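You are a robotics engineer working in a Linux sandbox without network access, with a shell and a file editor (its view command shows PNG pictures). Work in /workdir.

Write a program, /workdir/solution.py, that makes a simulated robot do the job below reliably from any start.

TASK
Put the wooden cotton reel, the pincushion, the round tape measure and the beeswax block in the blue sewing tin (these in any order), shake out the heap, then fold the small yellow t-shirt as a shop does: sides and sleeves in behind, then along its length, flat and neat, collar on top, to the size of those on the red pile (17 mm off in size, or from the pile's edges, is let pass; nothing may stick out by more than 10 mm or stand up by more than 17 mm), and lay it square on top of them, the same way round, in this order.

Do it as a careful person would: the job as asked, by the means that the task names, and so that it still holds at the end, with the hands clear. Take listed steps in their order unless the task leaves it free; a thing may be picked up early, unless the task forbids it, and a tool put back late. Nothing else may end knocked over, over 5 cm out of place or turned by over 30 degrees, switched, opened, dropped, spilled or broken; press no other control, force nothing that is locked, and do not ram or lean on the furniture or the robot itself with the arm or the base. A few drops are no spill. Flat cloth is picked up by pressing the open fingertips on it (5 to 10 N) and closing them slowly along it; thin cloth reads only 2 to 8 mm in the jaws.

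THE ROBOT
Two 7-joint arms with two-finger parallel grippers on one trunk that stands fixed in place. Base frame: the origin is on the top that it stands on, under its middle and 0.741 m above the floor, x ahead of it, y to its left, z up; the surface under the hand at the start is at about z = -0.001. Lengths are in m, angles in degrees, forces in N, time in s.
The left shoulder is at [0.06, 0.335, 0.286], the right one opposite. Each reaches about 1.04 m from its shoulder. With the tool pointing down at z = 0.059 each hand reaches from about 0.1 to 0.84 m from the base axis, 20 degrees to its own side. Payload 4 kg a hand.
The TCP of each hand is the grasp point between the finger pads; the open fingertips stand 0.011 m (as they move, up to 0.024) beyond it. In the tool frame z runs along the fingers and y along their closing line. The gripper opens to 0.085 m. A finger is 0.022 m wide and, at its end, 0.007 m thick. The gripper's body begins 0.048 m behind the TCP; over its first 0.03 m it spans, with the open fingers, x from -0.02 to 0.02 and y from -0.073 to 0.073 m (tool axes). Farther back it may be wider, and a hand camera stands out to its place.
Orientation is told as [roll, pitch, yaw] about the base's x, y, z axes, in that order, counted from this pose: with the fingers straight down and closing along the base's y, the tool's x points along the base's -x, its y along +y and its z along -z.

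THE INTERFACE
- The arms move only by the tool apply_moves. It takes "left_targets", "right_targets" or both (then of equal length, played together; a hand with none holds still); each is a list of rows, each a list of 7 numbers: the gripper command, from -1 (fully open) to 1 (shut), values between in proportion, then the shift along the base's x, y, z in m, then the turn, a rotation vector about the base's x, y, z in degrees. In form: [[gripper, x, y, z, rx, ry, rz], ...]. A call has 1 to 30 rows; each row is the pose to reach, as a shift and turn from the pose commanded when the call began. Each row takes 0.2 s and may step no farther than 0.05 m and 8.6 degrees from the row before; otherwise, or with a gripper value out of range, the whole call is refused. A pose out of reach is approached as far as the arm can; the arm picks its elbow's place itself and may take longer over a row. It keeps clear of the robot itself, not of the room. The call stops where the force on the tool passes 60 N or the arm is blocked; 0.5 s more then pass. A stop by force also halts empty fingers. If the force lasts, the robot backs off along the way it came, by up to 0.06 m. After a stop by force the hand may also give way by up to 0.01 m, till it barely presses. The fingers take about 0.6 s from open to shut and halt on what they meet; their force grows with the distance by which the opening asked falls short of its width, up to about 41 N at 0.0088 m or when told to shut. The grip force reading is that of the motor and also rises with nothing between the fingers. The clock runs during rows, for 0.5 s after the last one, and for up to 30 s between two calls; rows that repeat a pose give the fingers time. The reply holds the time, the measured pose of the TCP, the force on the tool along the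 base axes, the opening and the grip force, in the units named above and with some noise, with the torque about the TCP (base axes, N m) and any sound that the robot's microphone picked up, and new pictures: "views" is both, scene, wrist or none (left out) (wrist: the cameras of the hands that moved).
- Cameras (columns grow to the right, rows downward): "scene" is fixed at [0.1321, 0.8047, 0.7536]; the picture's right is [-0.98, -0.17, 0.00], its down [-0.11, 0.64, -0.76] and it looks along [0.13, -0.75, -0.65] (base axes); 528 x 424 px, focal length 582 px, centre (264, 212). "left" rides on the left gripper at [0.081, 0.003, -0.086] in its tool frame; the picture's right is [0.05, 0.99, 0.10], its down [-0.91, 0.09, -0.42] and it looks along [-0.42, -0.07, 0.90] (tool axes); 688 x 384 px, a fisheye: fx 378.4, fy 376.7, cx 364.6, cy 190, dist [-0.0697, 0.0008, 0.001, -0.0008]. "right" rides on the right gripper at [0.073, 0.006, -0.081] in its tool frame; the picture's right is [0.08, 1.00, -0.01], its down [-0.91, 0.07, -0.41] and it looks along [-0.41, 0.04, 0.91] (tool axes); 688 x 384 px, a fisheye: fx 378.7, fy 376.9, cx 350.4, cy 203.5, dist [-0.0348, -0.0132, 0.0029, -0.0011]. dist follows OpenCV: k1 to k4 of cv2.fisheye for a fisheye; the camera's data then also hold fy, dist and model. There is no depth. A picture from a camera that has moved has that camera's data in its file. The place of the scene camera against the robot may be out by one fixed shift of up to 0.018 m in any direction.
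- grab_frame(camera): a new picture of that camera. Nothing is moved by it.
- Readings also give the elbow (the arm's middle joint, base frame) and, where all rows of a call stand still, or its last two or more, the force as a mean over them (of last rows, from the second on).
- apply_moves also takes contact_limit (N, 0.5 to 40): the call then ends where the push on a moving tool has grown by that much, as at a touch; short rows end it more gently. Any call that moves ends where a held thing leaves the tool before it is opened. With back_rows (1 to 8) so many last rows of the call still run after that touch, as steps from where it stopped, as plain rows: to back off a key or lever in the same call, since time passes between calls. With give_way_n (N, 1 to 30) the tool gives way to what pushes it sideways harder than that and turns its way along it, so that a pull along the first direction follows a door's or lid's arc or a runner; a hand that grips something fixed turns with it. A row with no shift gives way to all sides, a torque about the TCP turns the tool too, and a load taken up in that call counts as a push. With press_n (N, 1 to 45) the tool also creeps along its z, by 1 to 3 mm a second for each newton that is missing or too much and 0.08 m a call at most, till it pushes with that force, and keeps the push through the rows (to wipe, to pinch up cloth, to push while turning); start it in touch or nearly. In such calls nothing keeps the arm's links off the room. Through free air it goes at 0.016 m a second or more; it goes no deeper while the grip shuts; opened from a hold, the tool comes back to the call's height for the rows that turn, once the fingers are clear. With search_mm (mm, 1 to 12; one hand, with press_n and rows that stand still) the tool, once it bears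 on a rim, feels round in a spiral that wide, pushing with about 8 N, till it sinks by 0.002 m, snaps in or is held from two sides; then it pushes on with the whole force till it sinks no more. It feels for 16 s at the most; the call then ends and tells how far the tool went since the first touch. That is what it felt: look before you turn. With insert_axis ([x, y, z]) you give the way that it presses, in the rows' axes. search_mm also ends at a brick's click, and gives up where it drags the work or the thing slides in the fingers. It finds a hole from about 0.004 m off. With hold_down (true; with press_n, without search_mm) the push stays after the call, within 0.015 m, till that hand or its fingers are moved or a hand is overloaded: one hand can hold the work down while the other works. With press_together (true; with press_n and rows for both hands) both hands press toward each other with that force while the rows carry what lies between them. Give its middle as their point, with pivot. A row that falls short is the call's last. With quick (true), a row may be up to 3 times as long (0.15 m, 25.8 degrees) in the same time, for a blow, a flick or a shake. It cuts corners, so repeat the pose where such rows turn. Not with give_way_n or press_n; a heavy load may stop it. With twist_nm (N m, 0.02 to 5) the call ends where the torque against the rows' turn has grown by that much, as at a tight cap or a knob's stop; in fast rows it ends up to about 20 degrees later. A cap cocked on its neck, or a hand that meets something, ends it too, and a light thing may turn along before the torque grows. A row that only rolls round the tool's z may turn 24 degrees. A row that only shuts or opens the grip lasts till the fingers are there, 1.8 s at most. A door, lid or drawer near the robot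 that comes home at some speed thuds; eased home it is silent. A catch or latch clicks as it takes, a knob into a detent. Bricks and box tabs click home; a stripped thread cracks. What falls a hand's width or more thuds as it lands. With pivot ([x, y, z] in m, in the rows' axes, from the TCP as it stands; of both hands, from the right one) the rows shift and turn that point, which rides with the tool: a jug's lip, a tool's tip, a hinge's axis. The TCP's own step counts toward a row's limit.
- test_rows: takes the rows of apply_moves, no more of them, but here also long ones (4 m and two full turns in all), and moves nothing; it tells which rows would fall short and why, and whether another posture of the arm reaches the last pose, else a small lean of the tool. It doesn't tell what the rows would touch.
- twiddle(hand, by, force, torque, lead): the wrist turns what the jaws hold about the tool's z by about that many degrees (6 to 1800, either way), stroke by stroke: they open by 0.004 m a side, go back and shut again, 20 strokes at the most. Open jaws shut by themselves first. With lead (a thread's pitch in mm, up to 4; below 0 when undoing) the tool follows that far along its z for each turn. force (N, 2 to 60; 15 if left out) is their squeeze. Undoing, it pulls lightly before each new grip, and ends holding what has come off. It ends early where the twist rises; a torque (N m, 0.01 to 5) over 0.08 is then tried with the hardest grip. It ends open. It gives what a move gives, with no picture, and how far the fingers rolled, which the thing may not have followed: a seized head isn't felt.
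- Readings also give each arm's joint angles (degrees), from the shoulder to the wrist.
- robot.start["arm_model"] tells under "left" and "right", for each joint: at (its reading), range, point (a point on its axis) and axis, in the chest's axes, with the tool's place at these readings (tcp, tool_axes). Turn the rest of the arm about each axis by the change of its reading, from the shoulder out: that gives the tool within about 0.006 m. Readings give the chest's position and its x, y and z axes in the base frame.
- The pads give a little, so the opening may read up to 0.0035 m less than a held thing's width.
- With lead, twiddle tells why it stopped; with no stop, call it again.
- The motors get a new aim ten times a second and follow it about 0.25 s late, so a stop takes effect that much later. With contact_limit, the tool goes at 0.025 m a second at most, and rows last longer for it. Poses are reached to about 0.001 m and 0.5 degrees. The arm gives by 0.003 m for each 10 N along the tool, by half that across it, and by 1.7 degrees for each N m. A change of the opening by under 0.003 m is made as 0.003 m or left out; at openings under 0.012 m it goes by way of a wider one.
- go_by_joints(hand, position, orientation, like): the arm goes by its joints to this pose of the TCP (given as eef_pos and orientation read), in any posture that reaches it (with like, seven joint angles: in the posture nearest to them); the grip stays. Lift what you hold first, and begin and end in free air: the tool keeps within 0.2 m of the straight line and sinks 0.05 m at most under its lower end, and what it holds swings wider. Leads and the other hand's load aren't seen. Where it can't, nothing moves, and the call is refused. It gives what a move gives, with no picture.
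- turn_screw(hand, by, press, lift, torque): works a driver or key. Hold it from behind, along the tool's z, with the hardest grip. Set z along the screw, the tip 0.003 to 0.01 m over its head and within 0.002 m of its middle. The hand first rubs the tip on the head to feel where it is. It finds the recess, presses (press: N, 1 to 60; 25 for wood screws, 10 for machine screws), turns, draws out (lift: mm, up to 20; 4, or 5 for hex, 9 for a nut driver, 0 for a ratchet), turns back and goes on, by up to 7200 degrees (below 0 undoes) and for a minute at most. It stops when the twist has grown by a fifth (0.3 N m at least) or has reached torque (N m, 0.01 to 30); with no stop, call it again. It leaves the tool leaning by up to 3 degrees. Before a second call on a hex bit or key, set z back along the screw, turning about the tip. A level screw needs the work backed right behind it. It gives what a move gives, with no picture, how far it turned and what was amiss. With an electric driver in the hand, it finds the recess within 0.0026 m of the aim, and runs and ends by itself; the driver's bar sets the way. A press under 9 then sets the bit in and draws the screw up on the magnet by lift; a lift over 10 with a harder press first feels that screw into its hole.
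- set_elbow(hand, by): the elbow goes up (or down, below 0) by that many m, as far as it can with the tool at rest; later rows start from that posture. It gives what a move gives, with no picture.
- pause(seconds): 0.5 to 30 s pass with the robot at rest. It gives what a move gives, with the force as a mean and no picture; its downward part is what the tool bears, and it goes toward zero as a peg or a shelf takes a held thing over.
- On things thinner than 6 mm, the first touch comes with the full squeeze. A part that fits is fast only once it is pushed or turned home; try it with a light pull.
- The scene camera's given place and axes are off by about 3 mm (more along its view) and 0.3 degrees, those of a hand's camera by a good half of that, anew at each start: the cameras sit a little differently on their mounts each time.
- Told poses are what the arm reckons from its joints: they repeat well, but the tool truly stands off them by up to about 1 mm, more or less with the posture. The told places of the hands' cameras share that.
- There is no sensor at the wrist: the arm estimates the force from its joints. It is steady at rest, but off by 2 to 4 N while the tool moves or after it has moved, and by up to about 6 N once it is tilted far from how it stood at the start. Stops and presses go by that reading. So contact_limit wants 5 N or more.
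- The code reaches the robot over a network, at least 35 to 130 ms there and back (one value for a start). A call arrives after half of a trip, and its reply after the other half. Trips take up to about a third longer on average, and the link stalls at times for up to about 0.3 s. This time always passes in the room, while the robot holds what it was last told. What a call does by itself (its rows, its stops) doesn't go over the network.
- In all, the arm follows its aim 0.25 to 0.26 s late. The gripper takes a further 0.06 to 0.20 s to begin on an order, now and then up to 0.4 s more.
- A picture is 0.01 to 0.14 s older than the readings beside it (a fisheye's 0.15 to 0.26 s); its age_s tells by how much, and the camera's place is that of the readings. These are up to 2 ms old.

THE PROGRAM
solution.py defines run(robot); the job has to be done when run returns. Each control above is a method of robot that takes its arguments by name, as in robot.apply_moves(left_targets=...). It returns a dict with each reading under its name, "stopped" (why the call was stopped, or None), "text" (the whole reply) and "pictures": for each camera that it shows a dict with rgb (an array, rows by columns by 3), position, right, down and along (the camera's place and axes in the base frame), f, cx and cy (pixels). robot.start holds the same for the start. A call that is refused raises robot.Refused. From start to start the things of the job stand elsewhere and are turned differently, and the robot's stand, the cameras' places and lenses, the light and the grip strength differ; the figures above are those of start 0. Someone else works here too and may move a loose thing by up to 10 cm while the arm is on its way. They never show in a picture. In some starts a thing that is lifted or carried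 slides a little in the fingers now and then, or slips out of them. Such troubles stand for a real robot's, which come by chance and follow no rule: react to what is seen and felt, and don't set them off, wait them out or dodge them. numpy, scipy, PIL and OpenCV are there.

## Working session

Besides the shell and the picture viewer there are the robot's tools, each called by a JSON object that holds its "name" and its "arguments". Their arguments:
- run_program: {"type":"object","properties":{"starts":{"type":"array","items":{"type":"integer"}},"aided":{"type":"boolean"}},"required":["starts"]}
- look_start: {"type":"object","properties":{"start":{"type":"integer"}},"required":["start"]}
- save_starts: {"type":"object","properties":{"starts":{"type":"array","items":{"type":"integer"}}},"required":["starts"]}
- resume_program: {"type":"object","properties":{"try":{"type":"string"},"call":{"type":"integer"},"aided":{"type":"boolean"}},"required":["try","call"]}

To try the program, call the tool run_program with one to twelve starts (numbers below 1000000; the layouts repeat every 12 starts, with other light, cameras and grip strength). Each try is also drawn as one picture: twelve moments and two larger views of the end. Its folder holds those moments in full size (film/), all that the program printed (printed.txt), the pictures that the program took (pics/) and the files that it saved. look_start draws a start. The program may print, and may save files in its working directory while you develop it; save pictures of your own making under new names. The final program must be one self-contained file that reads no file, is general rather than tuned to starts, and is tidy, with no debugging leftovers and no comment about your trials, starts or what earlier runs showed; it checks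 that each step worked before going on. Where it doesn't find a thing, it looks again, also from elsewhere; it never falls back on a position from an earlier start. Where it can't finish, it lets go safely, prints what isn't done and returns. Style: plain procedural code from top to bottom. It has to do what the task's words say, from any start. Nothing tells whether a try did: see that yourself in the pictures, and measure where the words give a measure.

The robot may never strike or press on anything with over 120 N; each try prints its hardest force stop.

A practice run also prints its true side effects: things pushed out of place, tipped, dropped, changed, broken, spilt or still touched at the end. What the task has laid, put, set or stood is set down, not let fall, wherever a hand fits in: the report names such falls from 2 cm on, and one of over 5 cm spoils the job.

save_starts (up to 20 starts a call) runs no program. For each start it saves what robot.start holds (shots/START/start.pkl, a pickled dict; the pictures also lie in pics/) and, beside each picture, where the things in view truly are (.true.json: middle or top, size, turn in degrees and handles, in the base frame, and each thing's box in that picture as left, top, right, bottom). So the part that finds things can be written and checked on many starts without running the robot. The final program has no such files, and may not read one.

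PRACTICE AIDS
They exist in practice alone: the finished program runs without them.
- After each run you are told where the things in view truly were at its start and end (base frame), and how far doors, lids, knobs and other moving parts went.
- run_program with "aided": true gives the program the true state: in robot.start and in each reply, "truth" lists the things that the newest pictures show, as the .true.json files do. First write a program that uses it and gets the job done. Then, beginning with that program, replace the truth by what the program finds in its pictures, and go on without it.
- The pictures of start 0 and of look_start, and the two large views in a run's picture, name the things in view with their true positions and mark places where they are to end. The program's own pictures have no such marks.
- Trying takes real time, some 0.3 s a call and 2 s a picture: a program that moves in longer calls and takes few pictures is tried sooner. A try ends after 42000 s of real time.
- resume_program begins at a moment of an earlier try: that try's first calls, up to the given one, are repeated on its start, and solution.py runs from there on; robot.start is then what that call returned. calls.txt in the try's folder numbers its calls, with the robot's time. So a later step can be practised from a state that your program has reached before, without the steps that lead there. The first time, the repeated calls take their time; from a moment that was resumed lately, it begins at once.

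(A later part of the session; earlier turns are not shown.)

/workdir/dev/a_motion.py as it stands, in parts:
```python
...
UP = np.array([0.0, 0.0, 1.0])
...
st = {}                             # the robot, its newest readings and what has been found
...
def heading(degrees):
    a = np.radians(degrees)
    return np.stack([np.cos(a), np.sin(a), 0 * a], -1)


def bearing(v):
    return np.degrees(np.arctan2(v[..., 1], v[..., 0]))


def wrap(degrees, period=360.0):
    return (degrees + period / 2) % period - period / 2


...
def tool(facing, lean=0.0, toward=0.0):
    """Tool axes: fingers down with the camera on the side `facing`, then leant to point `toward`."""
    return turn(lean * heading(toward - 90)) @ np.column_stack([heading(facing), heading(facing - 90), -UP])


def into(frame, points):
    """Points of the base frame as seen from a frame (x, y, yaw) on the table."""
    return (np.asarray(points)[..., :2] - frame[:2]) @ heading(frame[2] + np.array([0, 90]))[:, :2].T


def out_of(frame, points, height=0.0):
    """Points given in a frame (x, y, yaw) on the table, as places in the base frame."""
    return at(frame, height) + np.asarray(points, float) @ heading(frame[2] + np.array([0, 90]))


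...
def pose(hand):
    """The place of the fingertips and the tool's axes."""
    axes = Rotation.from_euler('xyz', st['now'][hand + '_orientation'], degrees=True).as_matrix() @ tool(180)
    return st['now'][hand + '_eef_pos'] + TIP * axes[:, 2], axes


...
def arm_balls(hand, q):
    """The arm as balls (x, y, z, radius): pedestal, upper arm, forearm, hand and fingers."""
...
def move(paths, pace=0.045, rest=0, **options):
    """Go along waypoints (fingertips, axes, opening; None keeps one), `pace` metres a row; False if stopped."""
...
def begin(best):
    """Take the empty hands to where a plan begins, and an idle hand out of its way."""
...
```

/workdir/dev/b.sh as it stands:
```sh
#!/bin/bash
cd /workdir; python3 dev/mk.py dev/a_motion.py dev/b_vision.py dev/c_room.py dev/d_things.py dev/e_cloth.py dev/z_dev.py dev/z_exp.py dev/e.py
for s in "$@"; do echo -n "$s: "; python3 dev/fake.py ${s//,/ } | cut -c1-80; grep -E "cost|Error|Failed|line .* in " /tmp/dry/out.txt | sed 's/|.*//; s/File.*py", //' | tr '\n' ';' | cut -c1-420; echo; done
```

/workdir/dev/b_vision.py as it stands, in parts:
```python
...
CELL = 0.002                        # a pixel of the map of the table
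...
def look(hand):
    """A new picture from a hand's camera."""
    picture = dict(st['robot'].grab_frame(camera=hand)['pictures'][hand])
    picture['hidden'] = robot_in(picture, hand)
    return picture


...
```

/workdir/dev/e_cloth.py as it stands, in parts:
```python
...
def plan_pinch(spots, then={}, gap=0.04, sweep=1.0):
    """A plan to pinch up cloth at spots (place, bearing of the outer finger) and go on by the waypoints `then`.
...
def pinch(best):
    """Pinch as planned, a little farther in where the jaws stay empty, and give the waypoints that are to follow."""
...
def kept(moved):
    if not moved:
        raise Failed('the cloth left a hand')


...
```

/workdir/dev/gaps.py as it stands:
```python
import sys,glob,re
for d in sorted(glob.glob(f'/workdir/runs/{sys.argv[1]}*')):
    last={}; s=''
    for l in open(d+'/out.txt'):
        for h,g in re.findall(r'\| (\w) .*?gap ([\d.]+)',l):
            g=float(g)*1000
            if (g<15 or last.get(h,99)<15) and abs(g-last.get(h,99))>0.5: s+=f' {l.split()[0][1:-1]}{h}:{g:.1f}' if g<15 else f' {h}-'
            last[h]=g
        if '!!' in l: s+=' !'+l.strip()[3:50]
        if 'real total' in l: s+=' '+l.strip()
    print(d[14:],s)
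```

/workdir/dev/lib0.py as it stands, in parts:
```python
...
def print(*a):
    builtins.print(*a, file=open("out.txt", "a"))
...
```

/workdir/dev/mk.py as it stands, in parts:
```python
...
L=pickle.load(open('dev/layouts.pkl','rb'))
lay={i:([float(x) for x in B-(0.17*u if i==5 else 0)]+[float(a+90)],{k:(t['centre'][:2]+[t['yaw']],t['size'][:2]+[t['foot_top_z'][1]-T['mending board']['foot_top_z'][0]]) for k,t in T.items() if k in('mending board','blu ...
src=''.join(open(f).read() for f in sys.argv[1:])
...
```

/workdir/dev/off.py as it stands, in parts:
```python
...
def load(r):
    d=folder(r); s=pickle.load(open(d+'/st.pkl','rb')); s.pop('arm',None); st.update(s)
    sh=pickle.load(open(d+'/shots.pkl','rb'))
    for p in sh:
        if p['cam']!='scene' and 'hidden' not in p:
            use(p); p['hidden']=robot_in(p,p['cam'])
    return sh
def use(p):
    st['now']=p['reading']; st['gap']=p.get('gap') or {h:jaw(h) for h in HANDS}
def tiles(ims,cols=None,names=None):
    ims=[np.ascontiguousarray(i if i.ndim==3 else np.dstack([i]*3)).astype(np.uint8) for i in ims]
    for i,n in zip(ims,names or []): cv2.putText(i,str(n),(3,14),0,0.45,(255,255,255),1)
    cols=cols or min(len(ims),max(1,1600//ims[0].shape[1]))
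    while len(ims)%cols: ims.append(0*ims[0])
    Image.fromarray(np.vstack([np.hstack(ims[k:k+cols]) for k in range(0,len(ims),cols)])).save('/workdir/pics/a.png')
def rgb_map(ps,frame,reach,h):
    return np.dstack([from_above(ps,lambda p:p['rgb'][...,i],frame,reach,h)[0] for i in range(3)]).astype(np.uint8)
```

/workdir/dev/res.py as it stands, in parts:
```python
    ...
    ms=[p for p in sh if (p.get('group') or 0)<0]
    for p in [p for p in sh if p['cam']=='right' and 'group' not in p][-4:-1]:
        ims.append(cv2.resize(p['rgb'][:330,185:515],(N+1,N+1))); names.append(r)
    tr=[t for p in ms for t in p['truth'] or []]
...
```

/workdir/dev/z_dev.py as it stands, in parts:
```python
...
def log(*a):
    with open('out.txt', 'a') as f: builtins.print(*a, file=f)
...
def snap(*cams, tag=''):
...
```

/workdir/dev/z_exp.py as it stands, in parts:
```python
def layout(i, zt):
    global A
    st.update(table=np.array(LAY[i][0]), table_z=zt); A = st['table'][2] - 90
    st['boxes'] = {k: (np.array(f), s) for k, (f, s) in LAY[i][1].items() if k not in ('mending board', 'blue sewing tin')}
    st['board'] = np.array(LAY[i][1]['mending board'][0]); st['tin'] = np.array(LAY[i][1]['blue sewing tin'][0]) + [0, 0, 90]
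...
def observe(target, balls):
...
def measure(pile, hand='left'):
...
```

{"name": "run_program", "arguments": {"starts": [0,1,2,3,4,5,6,7,9,10,11], "aided": true}}

```text
start 0: the program ran to its end; ended at 36 s after 21 calls; force stops 0; side effects: none; picture: runs/023_start0/film.png
truly, at the start (base frame, m): wooden cotton reel middle [0.423, 0.25, 0.031], turned 168.0 degrees; blue sewing tin inside top [0.415, 0.13, 0.014], turned 97.0 degrees; pincushion middle [0.454, 0.296, 0.03], turned 8.0 degrees; round tape measure middle [0.363, 0.304, 0.019], turned -3.0 degrees; beeswax block middle [0.333, 0.249, 0.02], turned 60.0 degrees; small yellow t-shirt middle [0.125, 0.166, 0.031], its own corners (two of the hem, then the upper outer ends) [[0.135, 0.086, 0.001], [0.121, 0.158, 0.001], [0.223, 0.223, 0.0], [0.051, 0.104, 0.0]], the middle of its top edge [0.142, 0.253, 0.005], 21% lying open; blue sewing tin middle [0.415, 0.13, 0.028], turned 97.0 degrees; mending board middle [0.407, 0.199, 0.005], turned -83.0 degrees; folded red t-shirt middle [0.081, 0.527, 0.031], turned -99.0 degrees; dark willow basket middle [0.402, -0.233, 0.037], turned 14.0 degrees; folded red t-shirt middle [0.08, 0.523, 0.009], turned -101.0 degrees
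truly, at the end (base frame, m): wooden cotton reel middle [0.423, 0.25, 0.031], turned 168.0 degrees; blue sewing tin inside top [0.415, 0.13, 0.014], turned 97.0 degrees; pincushion middle [0.454, 0.296, 0.03], turned 8.0 degrees; round tape measure middle [0.363, 0.304, 0.019], turned -3.0 degrees; beeswax block middle [0.333, 0.249, 0.02], turned 60.0 degrees; small yellow t-shirt middle [0.125, 0.166, 0.031], its own corners (two of the hem, then the upper outer ends) [[0.135, 0.086, 0.001], [0.121, 0.158, 0.001], [0.223, 0.223, 0.0], [0.051, 0.104, 0.0]], the middle of its top edge [0.142, 0.253, 0.005], 21% lying open; blue sewing tin middle [0.415, 0.13, 0.028], turned 97.0 degrees; mending board middle [0.407, 0.199, 0.005], turned -83.0 degrees; dark willow basket middle [0.402, -0.233, 0.037], turned 14.0 degrees

start 1: the program ran to its end; ended at 37 s after 21 calls; force stops 0; side effects: none; picture: runs/023_start1/film.png
truly, at the start (base frame, m): wooden cotton reel middle [0.469, 0.173, 0.023], turned -149.0 degrees; blue sewing tin inside top [0.49, 0.042, 0.006], turned 107.0 degrees; pincushion middle [0.472, 0.23, 0.022], turned 50.0 degrees; round tape measure middle [0.393, 0.204, 0.011], turned -54.0 degrees; beeswax block middle [0.424, 0.135, 0.012], turned 85.0 degrees; small yellow t-shirt middle [0.168, 0.163, 0.023], its own corners (two of the hem, then the upper outer ends) [[0.149, 0.084, -0.007], [0.162, 0.157, -0.008], [0.28, 0.183, -0.008], [0.078, 0.129, -0.008]], the middle of its top edge [0.213, 0.239, -0.003], 21% lying open; blue sewing tin middle [0.49, 0.042, 0.02], turned 107.0 degrees; blue shorts middle [0.417, 0.742, 0.043], its own corners (two of the hem, then the upper outer ends) [[0.432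, 0.802, 0.012], [0.341, 0.737, 0.012], [0.316, 0.751, 0.037], [0.416, 0.843, 0.016]], the middle of its top edge [0.336, 0.712, 0.056], 19% lying open; dark willow basket middle [0.391, -0.208, 0.029], turned 12.0 degrees; mending board middle [0.469, 0.109, -0.003], turned -73.0 degrees; wicker basket middle [0.409, 0.736, 0.029], turned 25.0 degrees
truly, at the end (base frame, m): wooden cotton reel middle [0.469, 0.173, 0.023], turned -149.0 degrees; blue sewing tin inside top [0.49, 0.042, 0.006], turned 107.0 degrees; pincushion middle [0.472, 0.23, 0.022], turned 50.0 degrees; round tape measure middle [0.393, 0.204, 0.011], turned -54.0 degrees; beeswax block middle [0.424, 0.135, 0.012], turned 85.0 degrees; small yellow t-shirt middle [0.168, 0.163, 0.023], its own corners (two of the hem, then the upper outer ends) [[0.149, 0.084, -0.007], [0.162, 0.157, -0.008], [0.28, 0.183, -0.008], [0.078, 0.129, -0.008]], the middle of its top edge [0.213, 0.239, -0.003], 21% lying open; folded red t-shirt middle [0.116, 0.533, 0.022], turned -98.0 degrees; blue sewing tin middle [0.49, 0.042, 0.02], turned 107.0 degrees; mending board middle [0.469, 0.109, -0.003], turned -73.0 degrees; folded red t-shirt middle [0.117, 0.522, 0.001], turned -99.0 degrees; dark willow basket middle [0.391, -0.208, 0.029], turned 12.0 degrees

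start 2: the program ran to its end; ended at 35 s after 25 calls; force stops 0; side effects: none; picture: runs/023_start2/film.png
truly, at the start (base frame, m): wooden cotton reel middle [0.481, 0.24, 0.025], turned 55.0 degrees; blue sewing tin inside top [0.45, 0.138, 0.008], turned -84.0 degrees; pincushion middle [0.45, 0.32, 0.024], turned -138.0 degrees; round tape measure middle [0.371, 0.301, 0.013], turned 22.0 degrees; beeswax block middle [0.368, 0.236, 0.014], turned 25.0 degrees; small yellow t-shirt middle [0.153, 0.093, 0.024], its own corners (two of the hem, then the upper outer ends) [[0.177, 0.015, -0.006], [0.151, 0.084, -0.006], [0.242, 0.165, -0.006], [0.091, 0.02, -0.006]], the middle of its top edge [0.155, 0.182, -0.002], 21% lying open; blue sewing tin middle [0.45, 0.138, 0.021], turned -84.0 degrees; mending board middle [0.439, 0.198, -0.002], turned -78.0 degrees; dark willow basket middle [0.403, -0.25, 0.03], turned -20.0 degrees; blue shorts middle [0.331, 0.847, 0.044], its own corners (two of the hem, then the upper outer ends) [[0.353, 0.905, 0.014], [0.255, 0.852, 0.014], [0.232, 0.868, 0.038], [0.342, 0.947, 0.017]], the middle of its top edge [0.247, 0.827, 0.058], 20% lying open
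truly, at the end (base frame, m): wooden cotton reel middle [0.481, 0.24, 0.025], turned 55.0 degrees; blue sewing tin inside top [0.45, 0.138, 0.008], turned -84.0 degrees; pincushion middle [0.45, 0.32, 0.024], turned -138.0 degrees; round tape measure middle [0.371, 0.301, 0.013], turned 22.0 degrees; beeswax block middle [0.368, 0.236, 0.014], turned 25.0 degrees; small yellow t-shirt middle [0.153, 0.093, 0.024], its own corners (two of the hem, then the upper outer ends) [[0.177, 0.015, -0.006], [0.151, 0.084, -0.006], [0.242, 0.165, -0.006], [0.091, 0.02, -0.006]], the middle of its top edge [0.155, 0.182, -0.002], 21% lying open; blue sewing tin middle [0.45, 0.138, 0.021], turned -84.0 degrees; mending board middle [0.439, 0.198, -0.002], turned -78.0 degrees; dark willow basket middle [0.403, -0.25, 0.03], turned -20.0 degrees; folded red t-shirt middle [0.128, 0.543, 0.024], turned -96.0 degrees

start 3: the program ran to its end; ended at 34 s after 24 calls; force stops 0; side effects: none; picture: runs/023_start3/film.png
truly, at the start (base frame, m): wooden cotton reel middle [0.513, 0.202, 0.025], turned 99.0 degrees; blue sewing tin inside top [0.463, 0.102, 0.008], turned 91.0 degrees; pincushion middle [0.515, 0.264, 0.024], turned -179.0 degrees; round tape measure middle [0.406, 0.274, 0.013], turned 10.0 degrees; beeswax block middle [0.405, 0.216, 0.014], turned -171.0 degrees; small yellow t-shirt middle [0.213, 0.087, 0.024], its own corners (two of the hem, then the upper outer ends) [[0.209, 0.006, -0.006], [0.208, 0.08, -0.006], [0.321, 0.125, -0.006], [0.13, 0.04, -0.006]], the middle of its top edge [0.246, 0.17, -0.002], 21% lying open; blue sewing tin middle [0.463, 0.102, 0.021], turned 91.0 degrees; mending board middle [0.451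, 0.16, -0.002], turned -90.0 degrees; folded red t-shirt middle [0.205, 0.502, 0.024], turned -85.0 degrees; dark willow basket middle [0.346, -0.235, 0.03], turned 30.0 degrees; folded red t-shirt middle [0.209, 0.503, 0.003], turned -86.0 degrees
truly, at the end (base frame, m): wooden cotton reel middle [0.513, 0.202, 0.025], turned 99.0 degrees; blue sewing tin inside top [0.463, 0.102, 0.008], turned 91.0 degrees; pincushion middle [0.515, 0.264, 0.024], turned -179.0 degrees; round tape measure middle [0.406, 0.274, 0.013], turned 10.0 degrees; beeswax block middle [0.405, 0.216, 0.014], turned -171.0 degrees; small yellow t-shirt middle [0.213, 0.087, 0.024], its own corners (two of the hem, then the upper outer ends) [[0.209, 0.006, -0.006], [0.208, 0.08, -0.006], [0.321, 0.125, -0.006], [0.13, 0.04, -0.006]], the middle of its top edge [0.246, 0.17, -0.002], 21% lying open; folded red t-shirt middle [0.205, 0.502, 0.024], turned -85.0 degrees; blue sewing tin middle [0.463, 0.102, 0.021], turned 91.0 degrees; folded red t-shirt middle [0.209, 0.503, 0.003], turned -86.0 degrees; mending board middle [0.451, 0.16, -0.002], turned -90.0 degrees; dark willow basket middle [0.346, -0.235, 0.03], turned 30.0 degrees

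start 4: the program ran to its end; ended at 44 s after 22 calls; force stops 0; side effects: none; picture: runs/023_start4/film.png
truly, at the start (base frame, m): wooden cotton reel middle [0.48, -0.374, 0.026], turned -80.0 degrees; blue sewing tin inside top [0.448, -0.483, 0.009], turned 88.0 degrees; pincushion middle [0.503, -0.293, 0.025], turned -141.0 degrees; round tape measure middle [0.422, -0.298, 0.014], turned -178.0 degrees; beeswax block middle [0.394, -0.371, 0.015], turned -83.0 degrees; small yellow t-shirt middle [0.158, -0.46, 0.026], its own corners (two of the hem, then the upper outer ends) [[0.159, -0.541, -0.004], [0.154, -0.467, -0.005], [0.263, -0.415, -0.005], [0.078, -0.513, -0.005]], the middle of its top edge [0.184, -0.375, 0.0], 21% lying open; blue sewing tin middle [0.448, -0.483, 0.023], turned 88.0 degrees; mending board middle [0.45, -0.413, 0.0], turned -92.0 degrees; blue shorts middle [0.388, 0.218, 0.046], its own corners (two of the hem, then the upper outer ends) [[0.399, 0.28, 0.015], [0.312, 0.209, 0.015], [0.286, 0.221, 0.04], [0.38, 0.319, 0.019]], the middle of its top edge [0.309, 0.184, 0.059], 19% lying open; folded red t-shirt middle [0.201, -0.106, 0.025], turned -79.0 degrees
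truly, at the end (base frame, m): wooden cotton reel middle [0.48, -0.374, 0.026], turned -80.0 degrees; blue sewing tin inside top [0.448, -0.483, 0.009], turned 88.0 degrees; pincushion middle [0.503, -0.293, 0.025], turned -141.0 degrees; round tape measure middle [0.422, -0.298, 0.014], turned -178.0 degrees; beeswax block middle [0.394, -0.371, 0.015], turned -83.0 degrees; small yellow t-shirt middle [0.158, -0.46, 0.026], its own corners (two of the hem, then the upper outer ends) [[0.159, -0.541, -0.004], [0.154, -0.467, -0.005], [0.263, -0.415, -0.005], [0.078, -0.513, -0.005]], the middle of its top edge [0.184, -0.375, 0.0], 21% lying open; blue sewing tin middle [0.448, -0.483, 0.023], turned 88.0 degrees; mending board middle [0.45, -0.413, 0.0], turned -92.0 degrees; folded red t-shirt middle [0.201, -0.106, 0.025], turned -79.0 degrees; folded red t-shirt middle [0.205, -0.105, 0.004], turned -80.0 degrees

start 5: the program ran to its end; ended at 33 s after 18 calls; force stops 0; side effects: none; picture: runs/023_start5/film.png
truly, at the start (base frame, m): wooden cotton reel middle [0.493, 0.154, 0.031], turned 51.0 degrees; blue sewing tin inside top [0.452, 0.039, 0.014], turned 84.0 degrees; pincushion middle [0.533, 0.203, 0.03], turned 24.0 degrees; round tape measure middle [0.419, 0.219, 0.019], turned 4.0 degrees; beeswax block middle [0.435, 0.147, 0.02], turned -155.0 degrees; small yellow t-shirt middle [0.152, 0.1, 0.03], its own corners (two of the hem, then the upper outer ends) [[0.172, 0.021, 0.0], [0.15, 0.092, 0.0], [0.243, 0.169, 0.0], [0.087, 0.03, 0.0]], the middle of its top edge [0.158, 0.189, 0.005], 21% lying open; blue sewing tin middle [0.452, 0.039, 0.027], turned 84.0 degrees; mending board middle [0.459,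 0.108, 0.004], turned -96.0 degrees; dark willow basket middle [0.339, -0.324, 0.036], turned -1.0 degrees; folded red t-shirt middle [0.179, 0.505, 0.03], turned -104.0 degrees; folded red t-shirt middle [0.179, 0.497, 0.009], turned -105.0 degrees
truly, at the end (base frame, m): wooden cotton reel middle [0.493, 0.154, 0.031], turned 51.0 degrees; blue sewing tin inside top [0.452, 0.039, 0.014], turned 84.0 degrees; pincushion middle [0.533, 0.203, 0.03], turned 24.0 degrees; round tape measure middle [0.419, 0.219, 0.019], turned 4.0 degrees; beeswax block middle [0.435, 0.147, 0.02], turned -155.0 degrees; small yellow t-shirt middle [0.152, 0.1, 0.03], its own corners (two of the hem, then the upper outer ends) [[0.172, 0.021, 0.0], [0.15, 0.092, 0.0], [0.243, 0.169, 0.0], [0.087, 0.03, 0.0]], the middle of its top edge [0.158, 0.189, 0.005], 21% lying open; blue sewing tin middle [0.452, 0.039, 0.027], turned 84.0 degrees; mending board middle [0.459, 0.108, 0.004], turned -96.0 degrees

start 6: the program ran to its end; ended at 39 s after 21 calls; force stops 0; side effects: none; picture: runs/023_start6/film.png
truly, at the start (base frame, m): wooden cotton reel middle [0.471, 0.147, 0.023], turned 156.0 degrees; blue sewing tin inside top [0.478, 0.024, 0.006], turned 124.0 degrees; pincushion middle [0.439, 0.198, 0.022], turned 138.0 degrees; round tape measure middle [0.38, 0.166, 0.011], turned 160.0 degrees; beeswax block middle [0.386, 0.081, 0.012], turned -141.0 degrees; small yellow t-shirt middle [0.184, 0.113, 0.023], its own corners (two of the hem, then the upper outer ends) [[0.181, 0.032, -0.007], [0.18, 0.105, -0.007], [0.292, 0.151, -0.008], [0.102, 0.064, -0.008]], the middle of its top edge [0.217, 0.196, -0.004], 21% lying open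; blue sewing tin middle [0.478, 0.024, 0.02], turned 124.0 degrees; mending board middle [0.452, 0.078, -0.003], turned -67.0 degrees; blue shorts middle [0.444, 0.724, 0.043], its own corners (two of the hem, then the upper outer ends) [[0.507, 0.717, 0.012], [0.43, 0.798, 0.012], [0.44, 0.825, 0.037], [0.544, 0.738, 0.016]], the middle of its top edge [0.405, 0.8, 0.056], 20% lying open; dark willow basket middle [0.297, -0.299, 0.029], turned -14.0 degrees; wicker basket middle [0.437, 0.73, 0.029], turned -57.0 degrees; folded red t-shirt middle [0.171, 0.513, 0.022], turned -82.0 degrees; folded red t-shirt middle [0.176, 0.515, 0.001], turned -84.0 degrees
truly, at the end (base frame, m): wooden cotton reel middle [0.471, 0.147, 0.023], turned 156.0 degrees; blue sewing tin inside top [0.478, 0.024, 0.006], turned 124.0 degrees; pincushion middle [0.439, 0.198, 0.022], turned 138.0 degrees; round tape measure middle [0.38, 0.166, 0.011], turned 160.0 degrees; beeswax block middle [0.386, 0.081, 0.012], turned -141.0 degrees; small yellow t-shirt middle [0.184, 0.113, 0.023], its own corners (two of the hem, then the upper outer ends) [[0.181, 0.032, -0.007], [0.18, 0.105, -0.007], [0.292, 0.151, -0.008], [0.102, 0.064, -0.008]], the middle of its top edge [0.217, 0.196, -0.004], 21% lying open; folded red t-shirt middle [0.171, 0.513, 0.022], turned -82.0 degrees; folded red t-shirt middle [0.176, 0.515, 0.001], turned -84.0 degrees; blue sewing tin middle [0.478, 0.024, 0.02], turned 124.0 degrees; mending board middle [0.452, 0.078, -0.003], turned -67.0 degrees

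start 7: the program ran to its end; ended at 15 s after 11 calls; force stops 0; side effects: none; picture: runs/023_start7/film.png
truly, at the start (base frame, m): wooden cotton reel middle [0.332, 0.143, 0.026], turned 35.0 degrees; blue sewing tin inside top [0.395, 0.043, 0.009], turned 142.0 degrees; pincushion middle [0.247, 0.173, 0.025], turned 81.0 degrees; round tape measure middle [0.21, 0.102, 0.014], turned 67.0 degrees; beeswax block middle [0.285, 0.079, 0.015], turned -70.0 degrees; small yellow t-shirt middle [0.171, -0.161, 0.026], its own corners (two of the hem, then the upper outer ends) [[0.237, -0.208, -0.004], [0.174, -0.169, -0.004], [0.196, -0.05, -0.005], [0.167, -0.257, -0.005]], the middle of its top edge [0.117, -0.091, 0.0], 21% lying open; blue sewing tin middle [0.395, 0.043, 0.023], turned 142.0 degrees; dark willow basket middle [0.517, -0.305, 0.032], turned 36.0 degrees; mending board middle [0.33, 0.077, 0.0], turned -33.0 degrees
truly, at the end (base frame, m): wooden cotton reel middle [0.332, 0.143, 0.026], turned 35.0 degrees; blue sewing tin inside top [0.395, 0.043, 0.009], turned 142.0 degrees; pincushion middle [0.247, 0.173, 0.025], turned 81.0 degrees; round tape measure middle [0.21, 0.102, 0.014], turned 67.0 degrees; beeswax block middle [0.285, 0.079, 0.015], turned -70.0 degrees; small yellow t-shirt middle [0.171, -0.161, 0.026], its own corners (two of the hem, then the upper outer ends) [[0.237, -0.208, -0.004], [0.174, -0.169, -0.004], [0.196, -0.05, -0.005], [0.167, -0.257, -0.005]], the middle of its top edge [0.117, -0.091, 0.0], 21% lying open; blue sewing tin middle [0.395, 0.043, 0.023], turned 142.0 degrees; mending board middle [0.33, 0.077, 0.0], turned -33.0 degrees

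start 9: the program ran to its end; ended at 39 s after 28 calls; force stops 0; side effects: none; picture: runs/023_start9/film.png
truly, at the start (base frame, m): wooden cotton reel middle [0.418, 0.3, 0.023], turned 77.0 degrees; blue sewing tin inside top [0.415, 0.177, 0.006], turned 111.0 degrees; pincushion middle [0.396, 0.352, 0.022], turned 87.0 degrees; round tape measure middle [0.289, 0.313, 0.011], turned -104.0 degrees; beeswax block middle [0.313, 0.256, 0.012], turned -174.0 degrees; small yellow t-shirt middle [0.102, 0.154, 0.023], its own corners (two of the hem, then the upper outer ends) [[0.108, 0.073, -0.007], [0.098, 0.146, -0.008], [0.204, 0.205, -0.008], [0.026, 0.096, -0.008]], the middle of its top edge [0.124, 0.24, -0.004], 21% lying open; blue sewing tin middle [0.415, 0.177, 0.02], turned 111.0 degrees; dark willow basket middle [0.348, -0.216, 0.029], turned -11.0 degrees; mending board middle [0.386, 0.233, -0.003], turned -65.0 degrees
truly, at the end (base frame, m): wooden cotton reel middle [0.418, 0.3, 0.023], turned 77.0 degrees; blue sewing tin inside top [0.415, 0.177, 0.006], turned 111.0 degrees; pincushion middle [0.396, 0.352, 0.022], turned 87.0 degrees; round tape measure middle [0.289, 0.313, 0.011], turned -104.0 degrees; beeswax block middle [0.313, 0.256, 0.012], turned -174.0 degrees; small yellow t-shirt middle [0.102, 0.154, 0.023], its own corners (two of the hem, then the upper outer ends) [[0.108, 0.073, -0.007], [0.098, 0.146, -0.008], [0.204, 0.205, -0.008], [0.026, 0.096, -0.008]], the middle of its top edge [0.124, 0.24, -0.004], 21% lying open; folded red t-shirt middle [-0.009, 0.503, 0.022], turned -77.0 degrees; folded red t-shirt middle [-0.005, 0.5, 0.001], turned -78.0 degrees; blue sewing tin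 middle [0.415, 0.177, 0.02], turned 111.0 degrees; mending board middle [0.386, 0.233, -0.003], turned -65.0 degrees; blue shorts middle [0.074, 0.806, 0.043], its own corners (two of the hem, then the upper outer ends) [[0.1, 0.863, 0.012], [-0.001, 0.815, 0.012], [-0.023, 0.833, 0.037], [0.091, 0.906, 0.016]], the middle of its top edge [-0.01, 0.792, 0.056], 19% lying open

start 10: the program ran to its end; ended at 43 s after 20 calls; force stops 0; side effects: none; picture: runs/023_start10/film.png
truly, at the start (base frame, m): wooden cotton reel middle [0.477, 0.137, 0.028], turned 13.0 degrees; blue sewing tin inside top [0.41, 0.017, 0.011], turned 88.0 degrees; pincushion middle [0.461, 0.19, 0.027], turned -15.0 degrees; round tape measure middle [0.365, 0.191, 0.016], turned -57.0 degrees; beeswax block middle [0.37, 0.135, 0.017], turned -159.0 degrees; small yellow t-shirt middle [0.171, 0.076, 0.028], its own corners (two of the hem, then the upper outer ends) [[0.16, -0.005, -0.003], [0.165, 0.069, -0.003], [0.281, 0.105, -0.003], [0.084, 0.035, -0.003]], the middle of its top edge [0.21, 0.155, 0.001], 21% lying open; blue sewing tin middle [0.41, 0.017, 0.024], turned 88.0 degrees; mending board middle [0.413, 0.087, 0.001], turned -92.0 degrees; folded red t-shirt middle [0.191, 0.504, 0.027], turned -100.0 degrees; dark willow basket middle [0.314, -0.279, 0.033], turned -8.0 degrees; folded red t-shirt middle [0.192, 0.496, 0.006], turned -101.0 degrees
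truly, at the end (base frame, m): wooden cotton reel middle [0.477, 0.137, 0.028], turned 13.0 degrees; blue sewing tin inside top [0.41, 0.017, 0.011], turned 88.0 degrees; pincushion middle [0.461, 0.19, 0.027], turned -15.0 degrees; round tape measure middle [0.365, 0.191, 0.016], turned -57.0 degrees; beeswax block middle [0.37, 0.135, 0.017], turned -159.0 degrees; small yellow t-shirt middle [0.171, 0.076, 0.028], its own corners (two of the hem, then the upper outer ends) [[0.16, -0.005, -0.003], [0.165, 0.069, -0.003], [0.281, 0.105, -0.003], [0.084, 0.035, -0.003]], the middle of its top edge [0.21, 0.155, 0.001], 21% lying open; blue sewing tin middle [0.41, 0.017, 0.024], turned 88.0 degrees; mending board middle [0.413, 0.087, 0.001], turned -92.0 degrees; dark willow basket middle [0.314, -0.279, 0.033], turned -8.0 degrees

start 11: the program ran to its end; ended at 16 s after 10 calls; force stops 0; side effects: none; picture: runs/023_start11/film.png
truly, at the start (base frame, m): wooden cotton reel middle [0.36, 0.068, 0.026], turned -79.0 degrees; blue sewing tin inside top [0.39, -0.043, 0.009], turned -46.0 degrees; pincushion middle [0.321, 0.126, 0.025], turned -8.0 degrees; round tape measure middle [0.247, 0.062, 0.014], turned 72.0 degrees; beeswax block middle [0.304, 0.023, 0.015], turned 53.0 degrees; small yellow t-shirt middle [0.094, -0.114, 0.026], its own corners (two of the hem, then the upper outer ends) [[0.133, -0.186, -0.005], [0.094, -0.123, -0.005], [0.167, -0.026, -0.005], [0.048, -0.198, -0.005]], the middle of its top edge [0.079, -0.027, 0.0], 21% lying open; dark willow basket middle [0.471, -0.372, 0.032], turned 4.0 degrees; blue sewing tin middle [0.39, -0.043, 0.023], turned -46.0 degrees; mending board middle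 [0.352, 0.013, 0.0], turned -48.0 degrees
truly, at the end (base frame, m): wooden cotton reel middle [0.36, 0.068, 0.026], turned -79.0 degrees; blue sewing tin inside top [0.39, -0.043, 0.009], turned -46.0 degrees; pincushion middle [0.321, 0.126, 0.025], turned -8.0 degrees; round tape measure middle [0.247, 0.062, 0.014], turned 72.0 degrees; beeswax block middle [0.304, 0.023, 0.015], turned 53.0 degrees; small yellow t-shirt middle [0.094, -0.114, 0.026], its own corners (two of the hem, then the upper outer ends) [[0.133, -0.186, -0.005], [0.094, -0.123, -0.005], [0.167, -0.026, -0.005], [0.048, -0.198, -0.005]], the middle of its top edge [0.079, -0.027, 0.0], 21% lying open; mending board middle [0.352, 0.013, 0.0], turned -48.0 degrees; blue sewing tin middle [0.39, -0.043, 0.023], turned -46.0 degrees
```

```bash
cd /workdir && for s in 7 11; do grep -v snap runs/023_start$s/out.txt | cut -c1-130 | grep -v '^  '; done; cat > dev/mosaic.py <<'E'
exec(open('/workdir/dev/off.py').read())
ims=[];names=[]
for r in sys.argv[1:]:
    sh=[p for p in load(r) if p['cam']!='scene']; CELL=0.003
    fr=np.r_[out_of(st['table'],(0.725,0.4))[:2],st['table'][2]-90]
    im=np.ascontiguousarray(rgb_map(sh,fr,0.78,0.01)[::-1,::-1]); n=len(im)
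    for p in ((0,0),(.06,.33),(.06,-.33)):
        c=into(fr,p); cv2.circle(im,(int((0.78-c[1])/CELL),int((0.78-c[0])/CELL)),int(0.05/CELL),(255,0,255),1)
    ims.append(im[n//2-150:n//2+150]); names.append(r)
tiles(ims,3,names)
E
python3 dev/mosaic.py 023.{0,1,2,3,4,5,6,7,9,10,11}
```

```text
[3] go_by 1s t 2.1 +2.1 | r [ 0.45  -0.258  0.448] lean 12 gap 0.085 F [1.9, 2.8, -2.5] q [4, 4, -2, 73, -6, 92, 156]
[5] go_by 2s t 5.2 +3.1 | r [0.113 0.072 0.646] lean 37 gap 0.085 F [1.9, 0.8, 0.9] q [48, -5, -28, 53, -6, 94, 123]
[6] go_by 3s t 8.8 +3.6 | r [-0.011  0.236  0.489] lean 20 gap 0.085 F [1.2, 1.7, 1.5] q [89, 28, -2, 35, -11, 101, 66]
[8] go_by 2s t 11.5 +2.7 | r [0.135 0.132 0.482] lean 31 gap 0.085 F [0.1, 3.1, 1.1] q [70, 4, 7, 74, -24, 82, 31]
[10] go_by 3s t 15.3 +3.8 | r [0.196 0.065 0.41 ] lean 36 gap 0.085 F [1.6, 2.2, 1.0] q [47, 5, 5, 89, -36, 84, 88]
Traceback (most recent call last):
KeyError: 'folded red t-shirt'

real total 17
[3] go_by 3s t 3.9 +3.9 | r [ 0.388 -0.322  0.44 ] lean 14 gap 0.0851 F [0.2, 1.5, -2.5] q [-9, -6, -1, 86, -9, 90, 134]
[6] go_by 4s t 9.4 +5.5 | r [0.177 0.003 0.428] lean 19 gap 0.0851 F [0.4, -0.9, -1.2] q [24, 1, -29, 83, -18, 92, 48]
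[7] go_by 3s t 13.6 +4.2 | r [0.078 0.173 0.494] lean 28 gap 0.0851 F [0.4, 0.4, -2.3] q [75, 9, -3, 65, -15, 83, -19]
[9] go_by 2s t 15.9 +2.3 | r [0.014 0.062 0.484] lean 32 gap 0.0851 F [0.0, 0.4, -1.7] q [100, -11, -3, 88, 9, 73, -41]
Traceback (most recent call last):
KeyError: 'folded red t-shirt'

real total 17
```

View /workdir/pics/a.png

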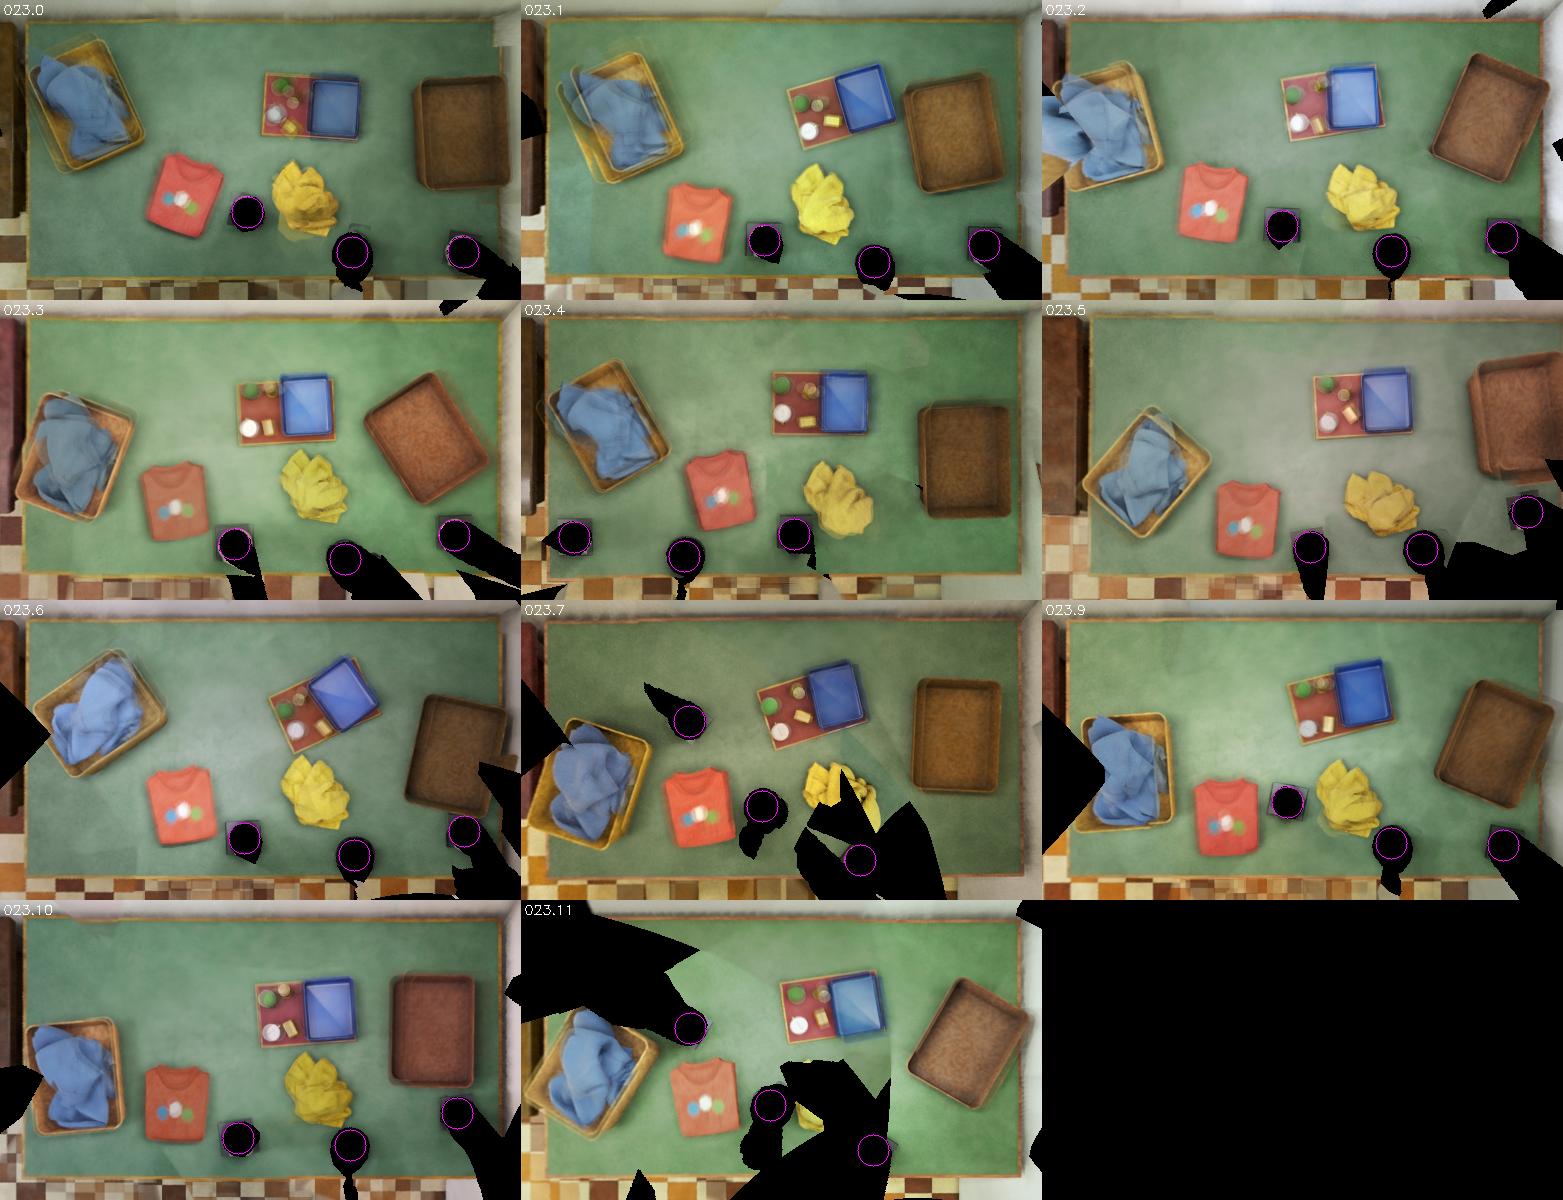

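```bash
cd /workdir && sed -i 's/B-(0.17\*u if i==5 else 0)/B/' dev/mk.py && cat > dev/e.py <<'E'
def drag(packet, back, deep, lift):
    pile, top = st['pile'], 0.042
    start, first = out_of(packet, (back + deep, 0), 0.004), packet[2] + 180
    p0 = into(pile, start)
    way = [(p0[0] - 0.02, p0[1] - 0.005, 0.09), (p0[0] - 0.07, p0[1] - 0.015, lift), (0.24, -0.24, lift), (0.25, -0.12, lift), (0.23, 0.0, lift), (0.19, 0.04, lift), (0.14, 0.02, lift), (0.09, 0, lift), (0.02, 0, lift - 0.01), (-0.05, 0, top + 0.06), (-0.085, 0, top + 0.025), (-0.115 + deep, 0, top + 0.008)]
    tail, path = start - 0.16 * heading(first), []
    for k, (x, y, h) in enumerate(way):
        p = out_of(pile, (x, y), h); d = bearing(p - tail); tail = p - 0.085 * heading(d) if k else tail
        if k >= 7: d = pile[2] + 180
        path.append((p, tool(d + 90, {9: 20, 10: 45, 11: 55}.get(k, 0), d + 180), 25))
    away = path[-1][0] - 0.04 * path[-1][1][:, 2]
    path += [(away, *path[-1][1:]), (away + 0.08 * UP, *path[-1][1:])]
    best = plan_pinch({'left': (start, first)}, {'left': path}, deep + 0.02); log('cost', best['cost'], len(best['path']['left']))
    begin(best); observe(out_of(pile, (0.12, 0), 0.04), arm_balls('left', best['q']['left']).reshape(-1, 4))
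    then = pinch(best)['left']
    for part in (then[:-11], then[-11:-7], then[-7:-6], then[-6:-5], then[-5:-2]):
        kept(move({'left': part}, pace=0.025)); snap('right'); look('left')
    move({'left': [(None, None, 0.025)] + then[-2:]}, pace=0.02)
def main():
    layout(8, -0.0052); st['pile'] = np.array([0.273, 0.348, -25]); st['place'] = st['pile']
    st['boxes']['tin'] = (np.array([0.68, 0.309, 166]), (0.17, 0.14, 0.046))
    move({'right': [(pose('right')[0] + [0, -0.05, 0.0],)]})
    drag(np.array([0.308, -0.007, 168.2]), -0.113, 0.02, 0.16)
    measure(st['pile'])
E
sed -i "s/'group' not in p\]\[-4:-1\]:/'group' not in p][-4:-1]+[p for p in sh if p['cam']=='left' and 'group' not in p][1:][-5:]:/; s/p\['rgb'\]\[:330,185:515\]/p['rgb'][:330,185:515] if p['cam']=='right' else np.pad(p['rgb'],((152,152),(0,0),(0,0)))/" dev/res.py
cat >> dev/res.py <<'E'
for p in sh[2:]:
    t=[t for t in p['truth'] if 'yellow' in t['name']]
    if p['cam']=='left' and t and 'group' not in p:
        use(p); t=t[0]; h=into(st['pile'],pose('left')[0]); n=into(st['pile'],t['neck']); c=into(st['pile'],t['own_corners'])
        print(h,round(pose('left')[0][2]-st['table_z'],3),'neck',n,bearing(n-h).round(1),'hem',wrap(bearing(c[0]-c[1])-90).round(1))
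E
dev/b.sh 68,018_start68,15
```

```text
68,018_start68,15: 
cost 76.63719157107913 21;cost observer 5.5934400096422205 [0.75 0.5 ];  line 924, in run;  line 987, in main;  line 981, in drag;  line 336, in move;  line 320, in check_rows;    raise Failed('the %s arm does not reach' % hand);Failed: the left arm does not reach;
```

{"name": "resume_program", "arguments": {"try": "018_start68", "call": 117, "aided": true}}

```text
start 68: the program ran to its end; ended at 348 s after 21 calls; force stops 0; side effects: mended tee is still touched; picture: runs/024_start68/film.png
truly, at the start (base frame, m): wooden cotton reel middle [0.518, -0.006, 0.027], turned -38.0 degrees; blue sewing tin inside top [0.421, -0.092, 0.01], turned 76.0 degrees; pincushion middle [0.519, 0.073, 0.026], turned 48.0 degrees; round tape measure middle [0.454, 0.085, 0.015], turned 134.0 degrees; beeswax block middle [0.406, 0.021, 0.016], turned -32.0 degrees; small yellow t-shirt middle [0.178, -0.023, 0.026], its own corners (two of the hem, then the upper outer ends) [[0.179, -0.104, -0.004], [0.174, -0.031, -0.004], [0.283, 0.022, -0.004], [0.098, -0.076, -0.004]], the middle of its top edge [0.205, 0.061, 0.0], 21% lying open; blue sewing tin middle [0.421, -0.092, 0.023], turned 76.0 degrees; mending board middle [0.451, -0.027, 0.0], turned -110.0 degrees; folded red t-shirt middle [0.273, 0.348, 0.026], turned -115.0 degrees; dark willow basket middle [0.268, -0.4, 0.032], turned -14.0 degrees; folded red t-shirt middle [0.271, 0.339, 0.005], turned -117.0 degrees
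truly, at the end (base frame, m): wooden cotton reel middle [0.636, 0.286, 0.02], turned -41.0 degrees; pincushion middle [0.704, 0.274, 0.019], turned 105.0 degrees; round tape measure middle [0.716, 0.332, 0.008], turned 131.0 degrees; beeswax block middle [0.649, 0.347, 0.009], turned -103.0 degrees; small yellow t-shirt middle [0.358, 0.31, 0.07], its own corners (two of the hem, then the upper outer ends) [[0.428, 0.284, 0.021], [0.396, 0.27, 0.017], [0.383, 0.292, 0.033], [0.359, 0.276, 0.062]], the middle of its top edge [0.442, 0.237, 0.028], 17% lying open; folded red t-shirt middle [0.273, 0.348, 0.026], turned -115.0 degrees; folded red t-shirt middle [0.271, 0.339, 0.005], turned -117.0 degrees; mending board middle [0.451, -0.027, 0.0], turned -110.0 degrees; blue shorts middle [0.458, 0.633, 0.047], its own corners (two of the hem, then the upper outer ends) [[0.519, 0.644, 0.016], [0.424, 0.701, 0.016], [0.426, 0.729, 0.04], [0.55, 0.674, 0.019]], the middle of its top edge [0.399, 0.696, 0.06], 20% lying open; wicker basket middle [0.449, 0.638, 0.032], turned -41.0 degrees; blue sewing tin middle [0.68, 0.309, 0.012], turned 76.0 degrees
```

```bash
cd /workdir; python3 dev/gaps.py 024; python3 dev/res.py 024
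```

```text
024_start68  9l:3.5 real total 164Traceback (most recent call last):
  File "/workdir/dev/res.py", line 14, in <module>
    m=[rgb_map([p],pile,0.16,h).astype(np.float32) for p in ms]; rgbs.append((m[0]+m[1])/2)
                                                                              ~^^^
IndexError: list index out of range
```

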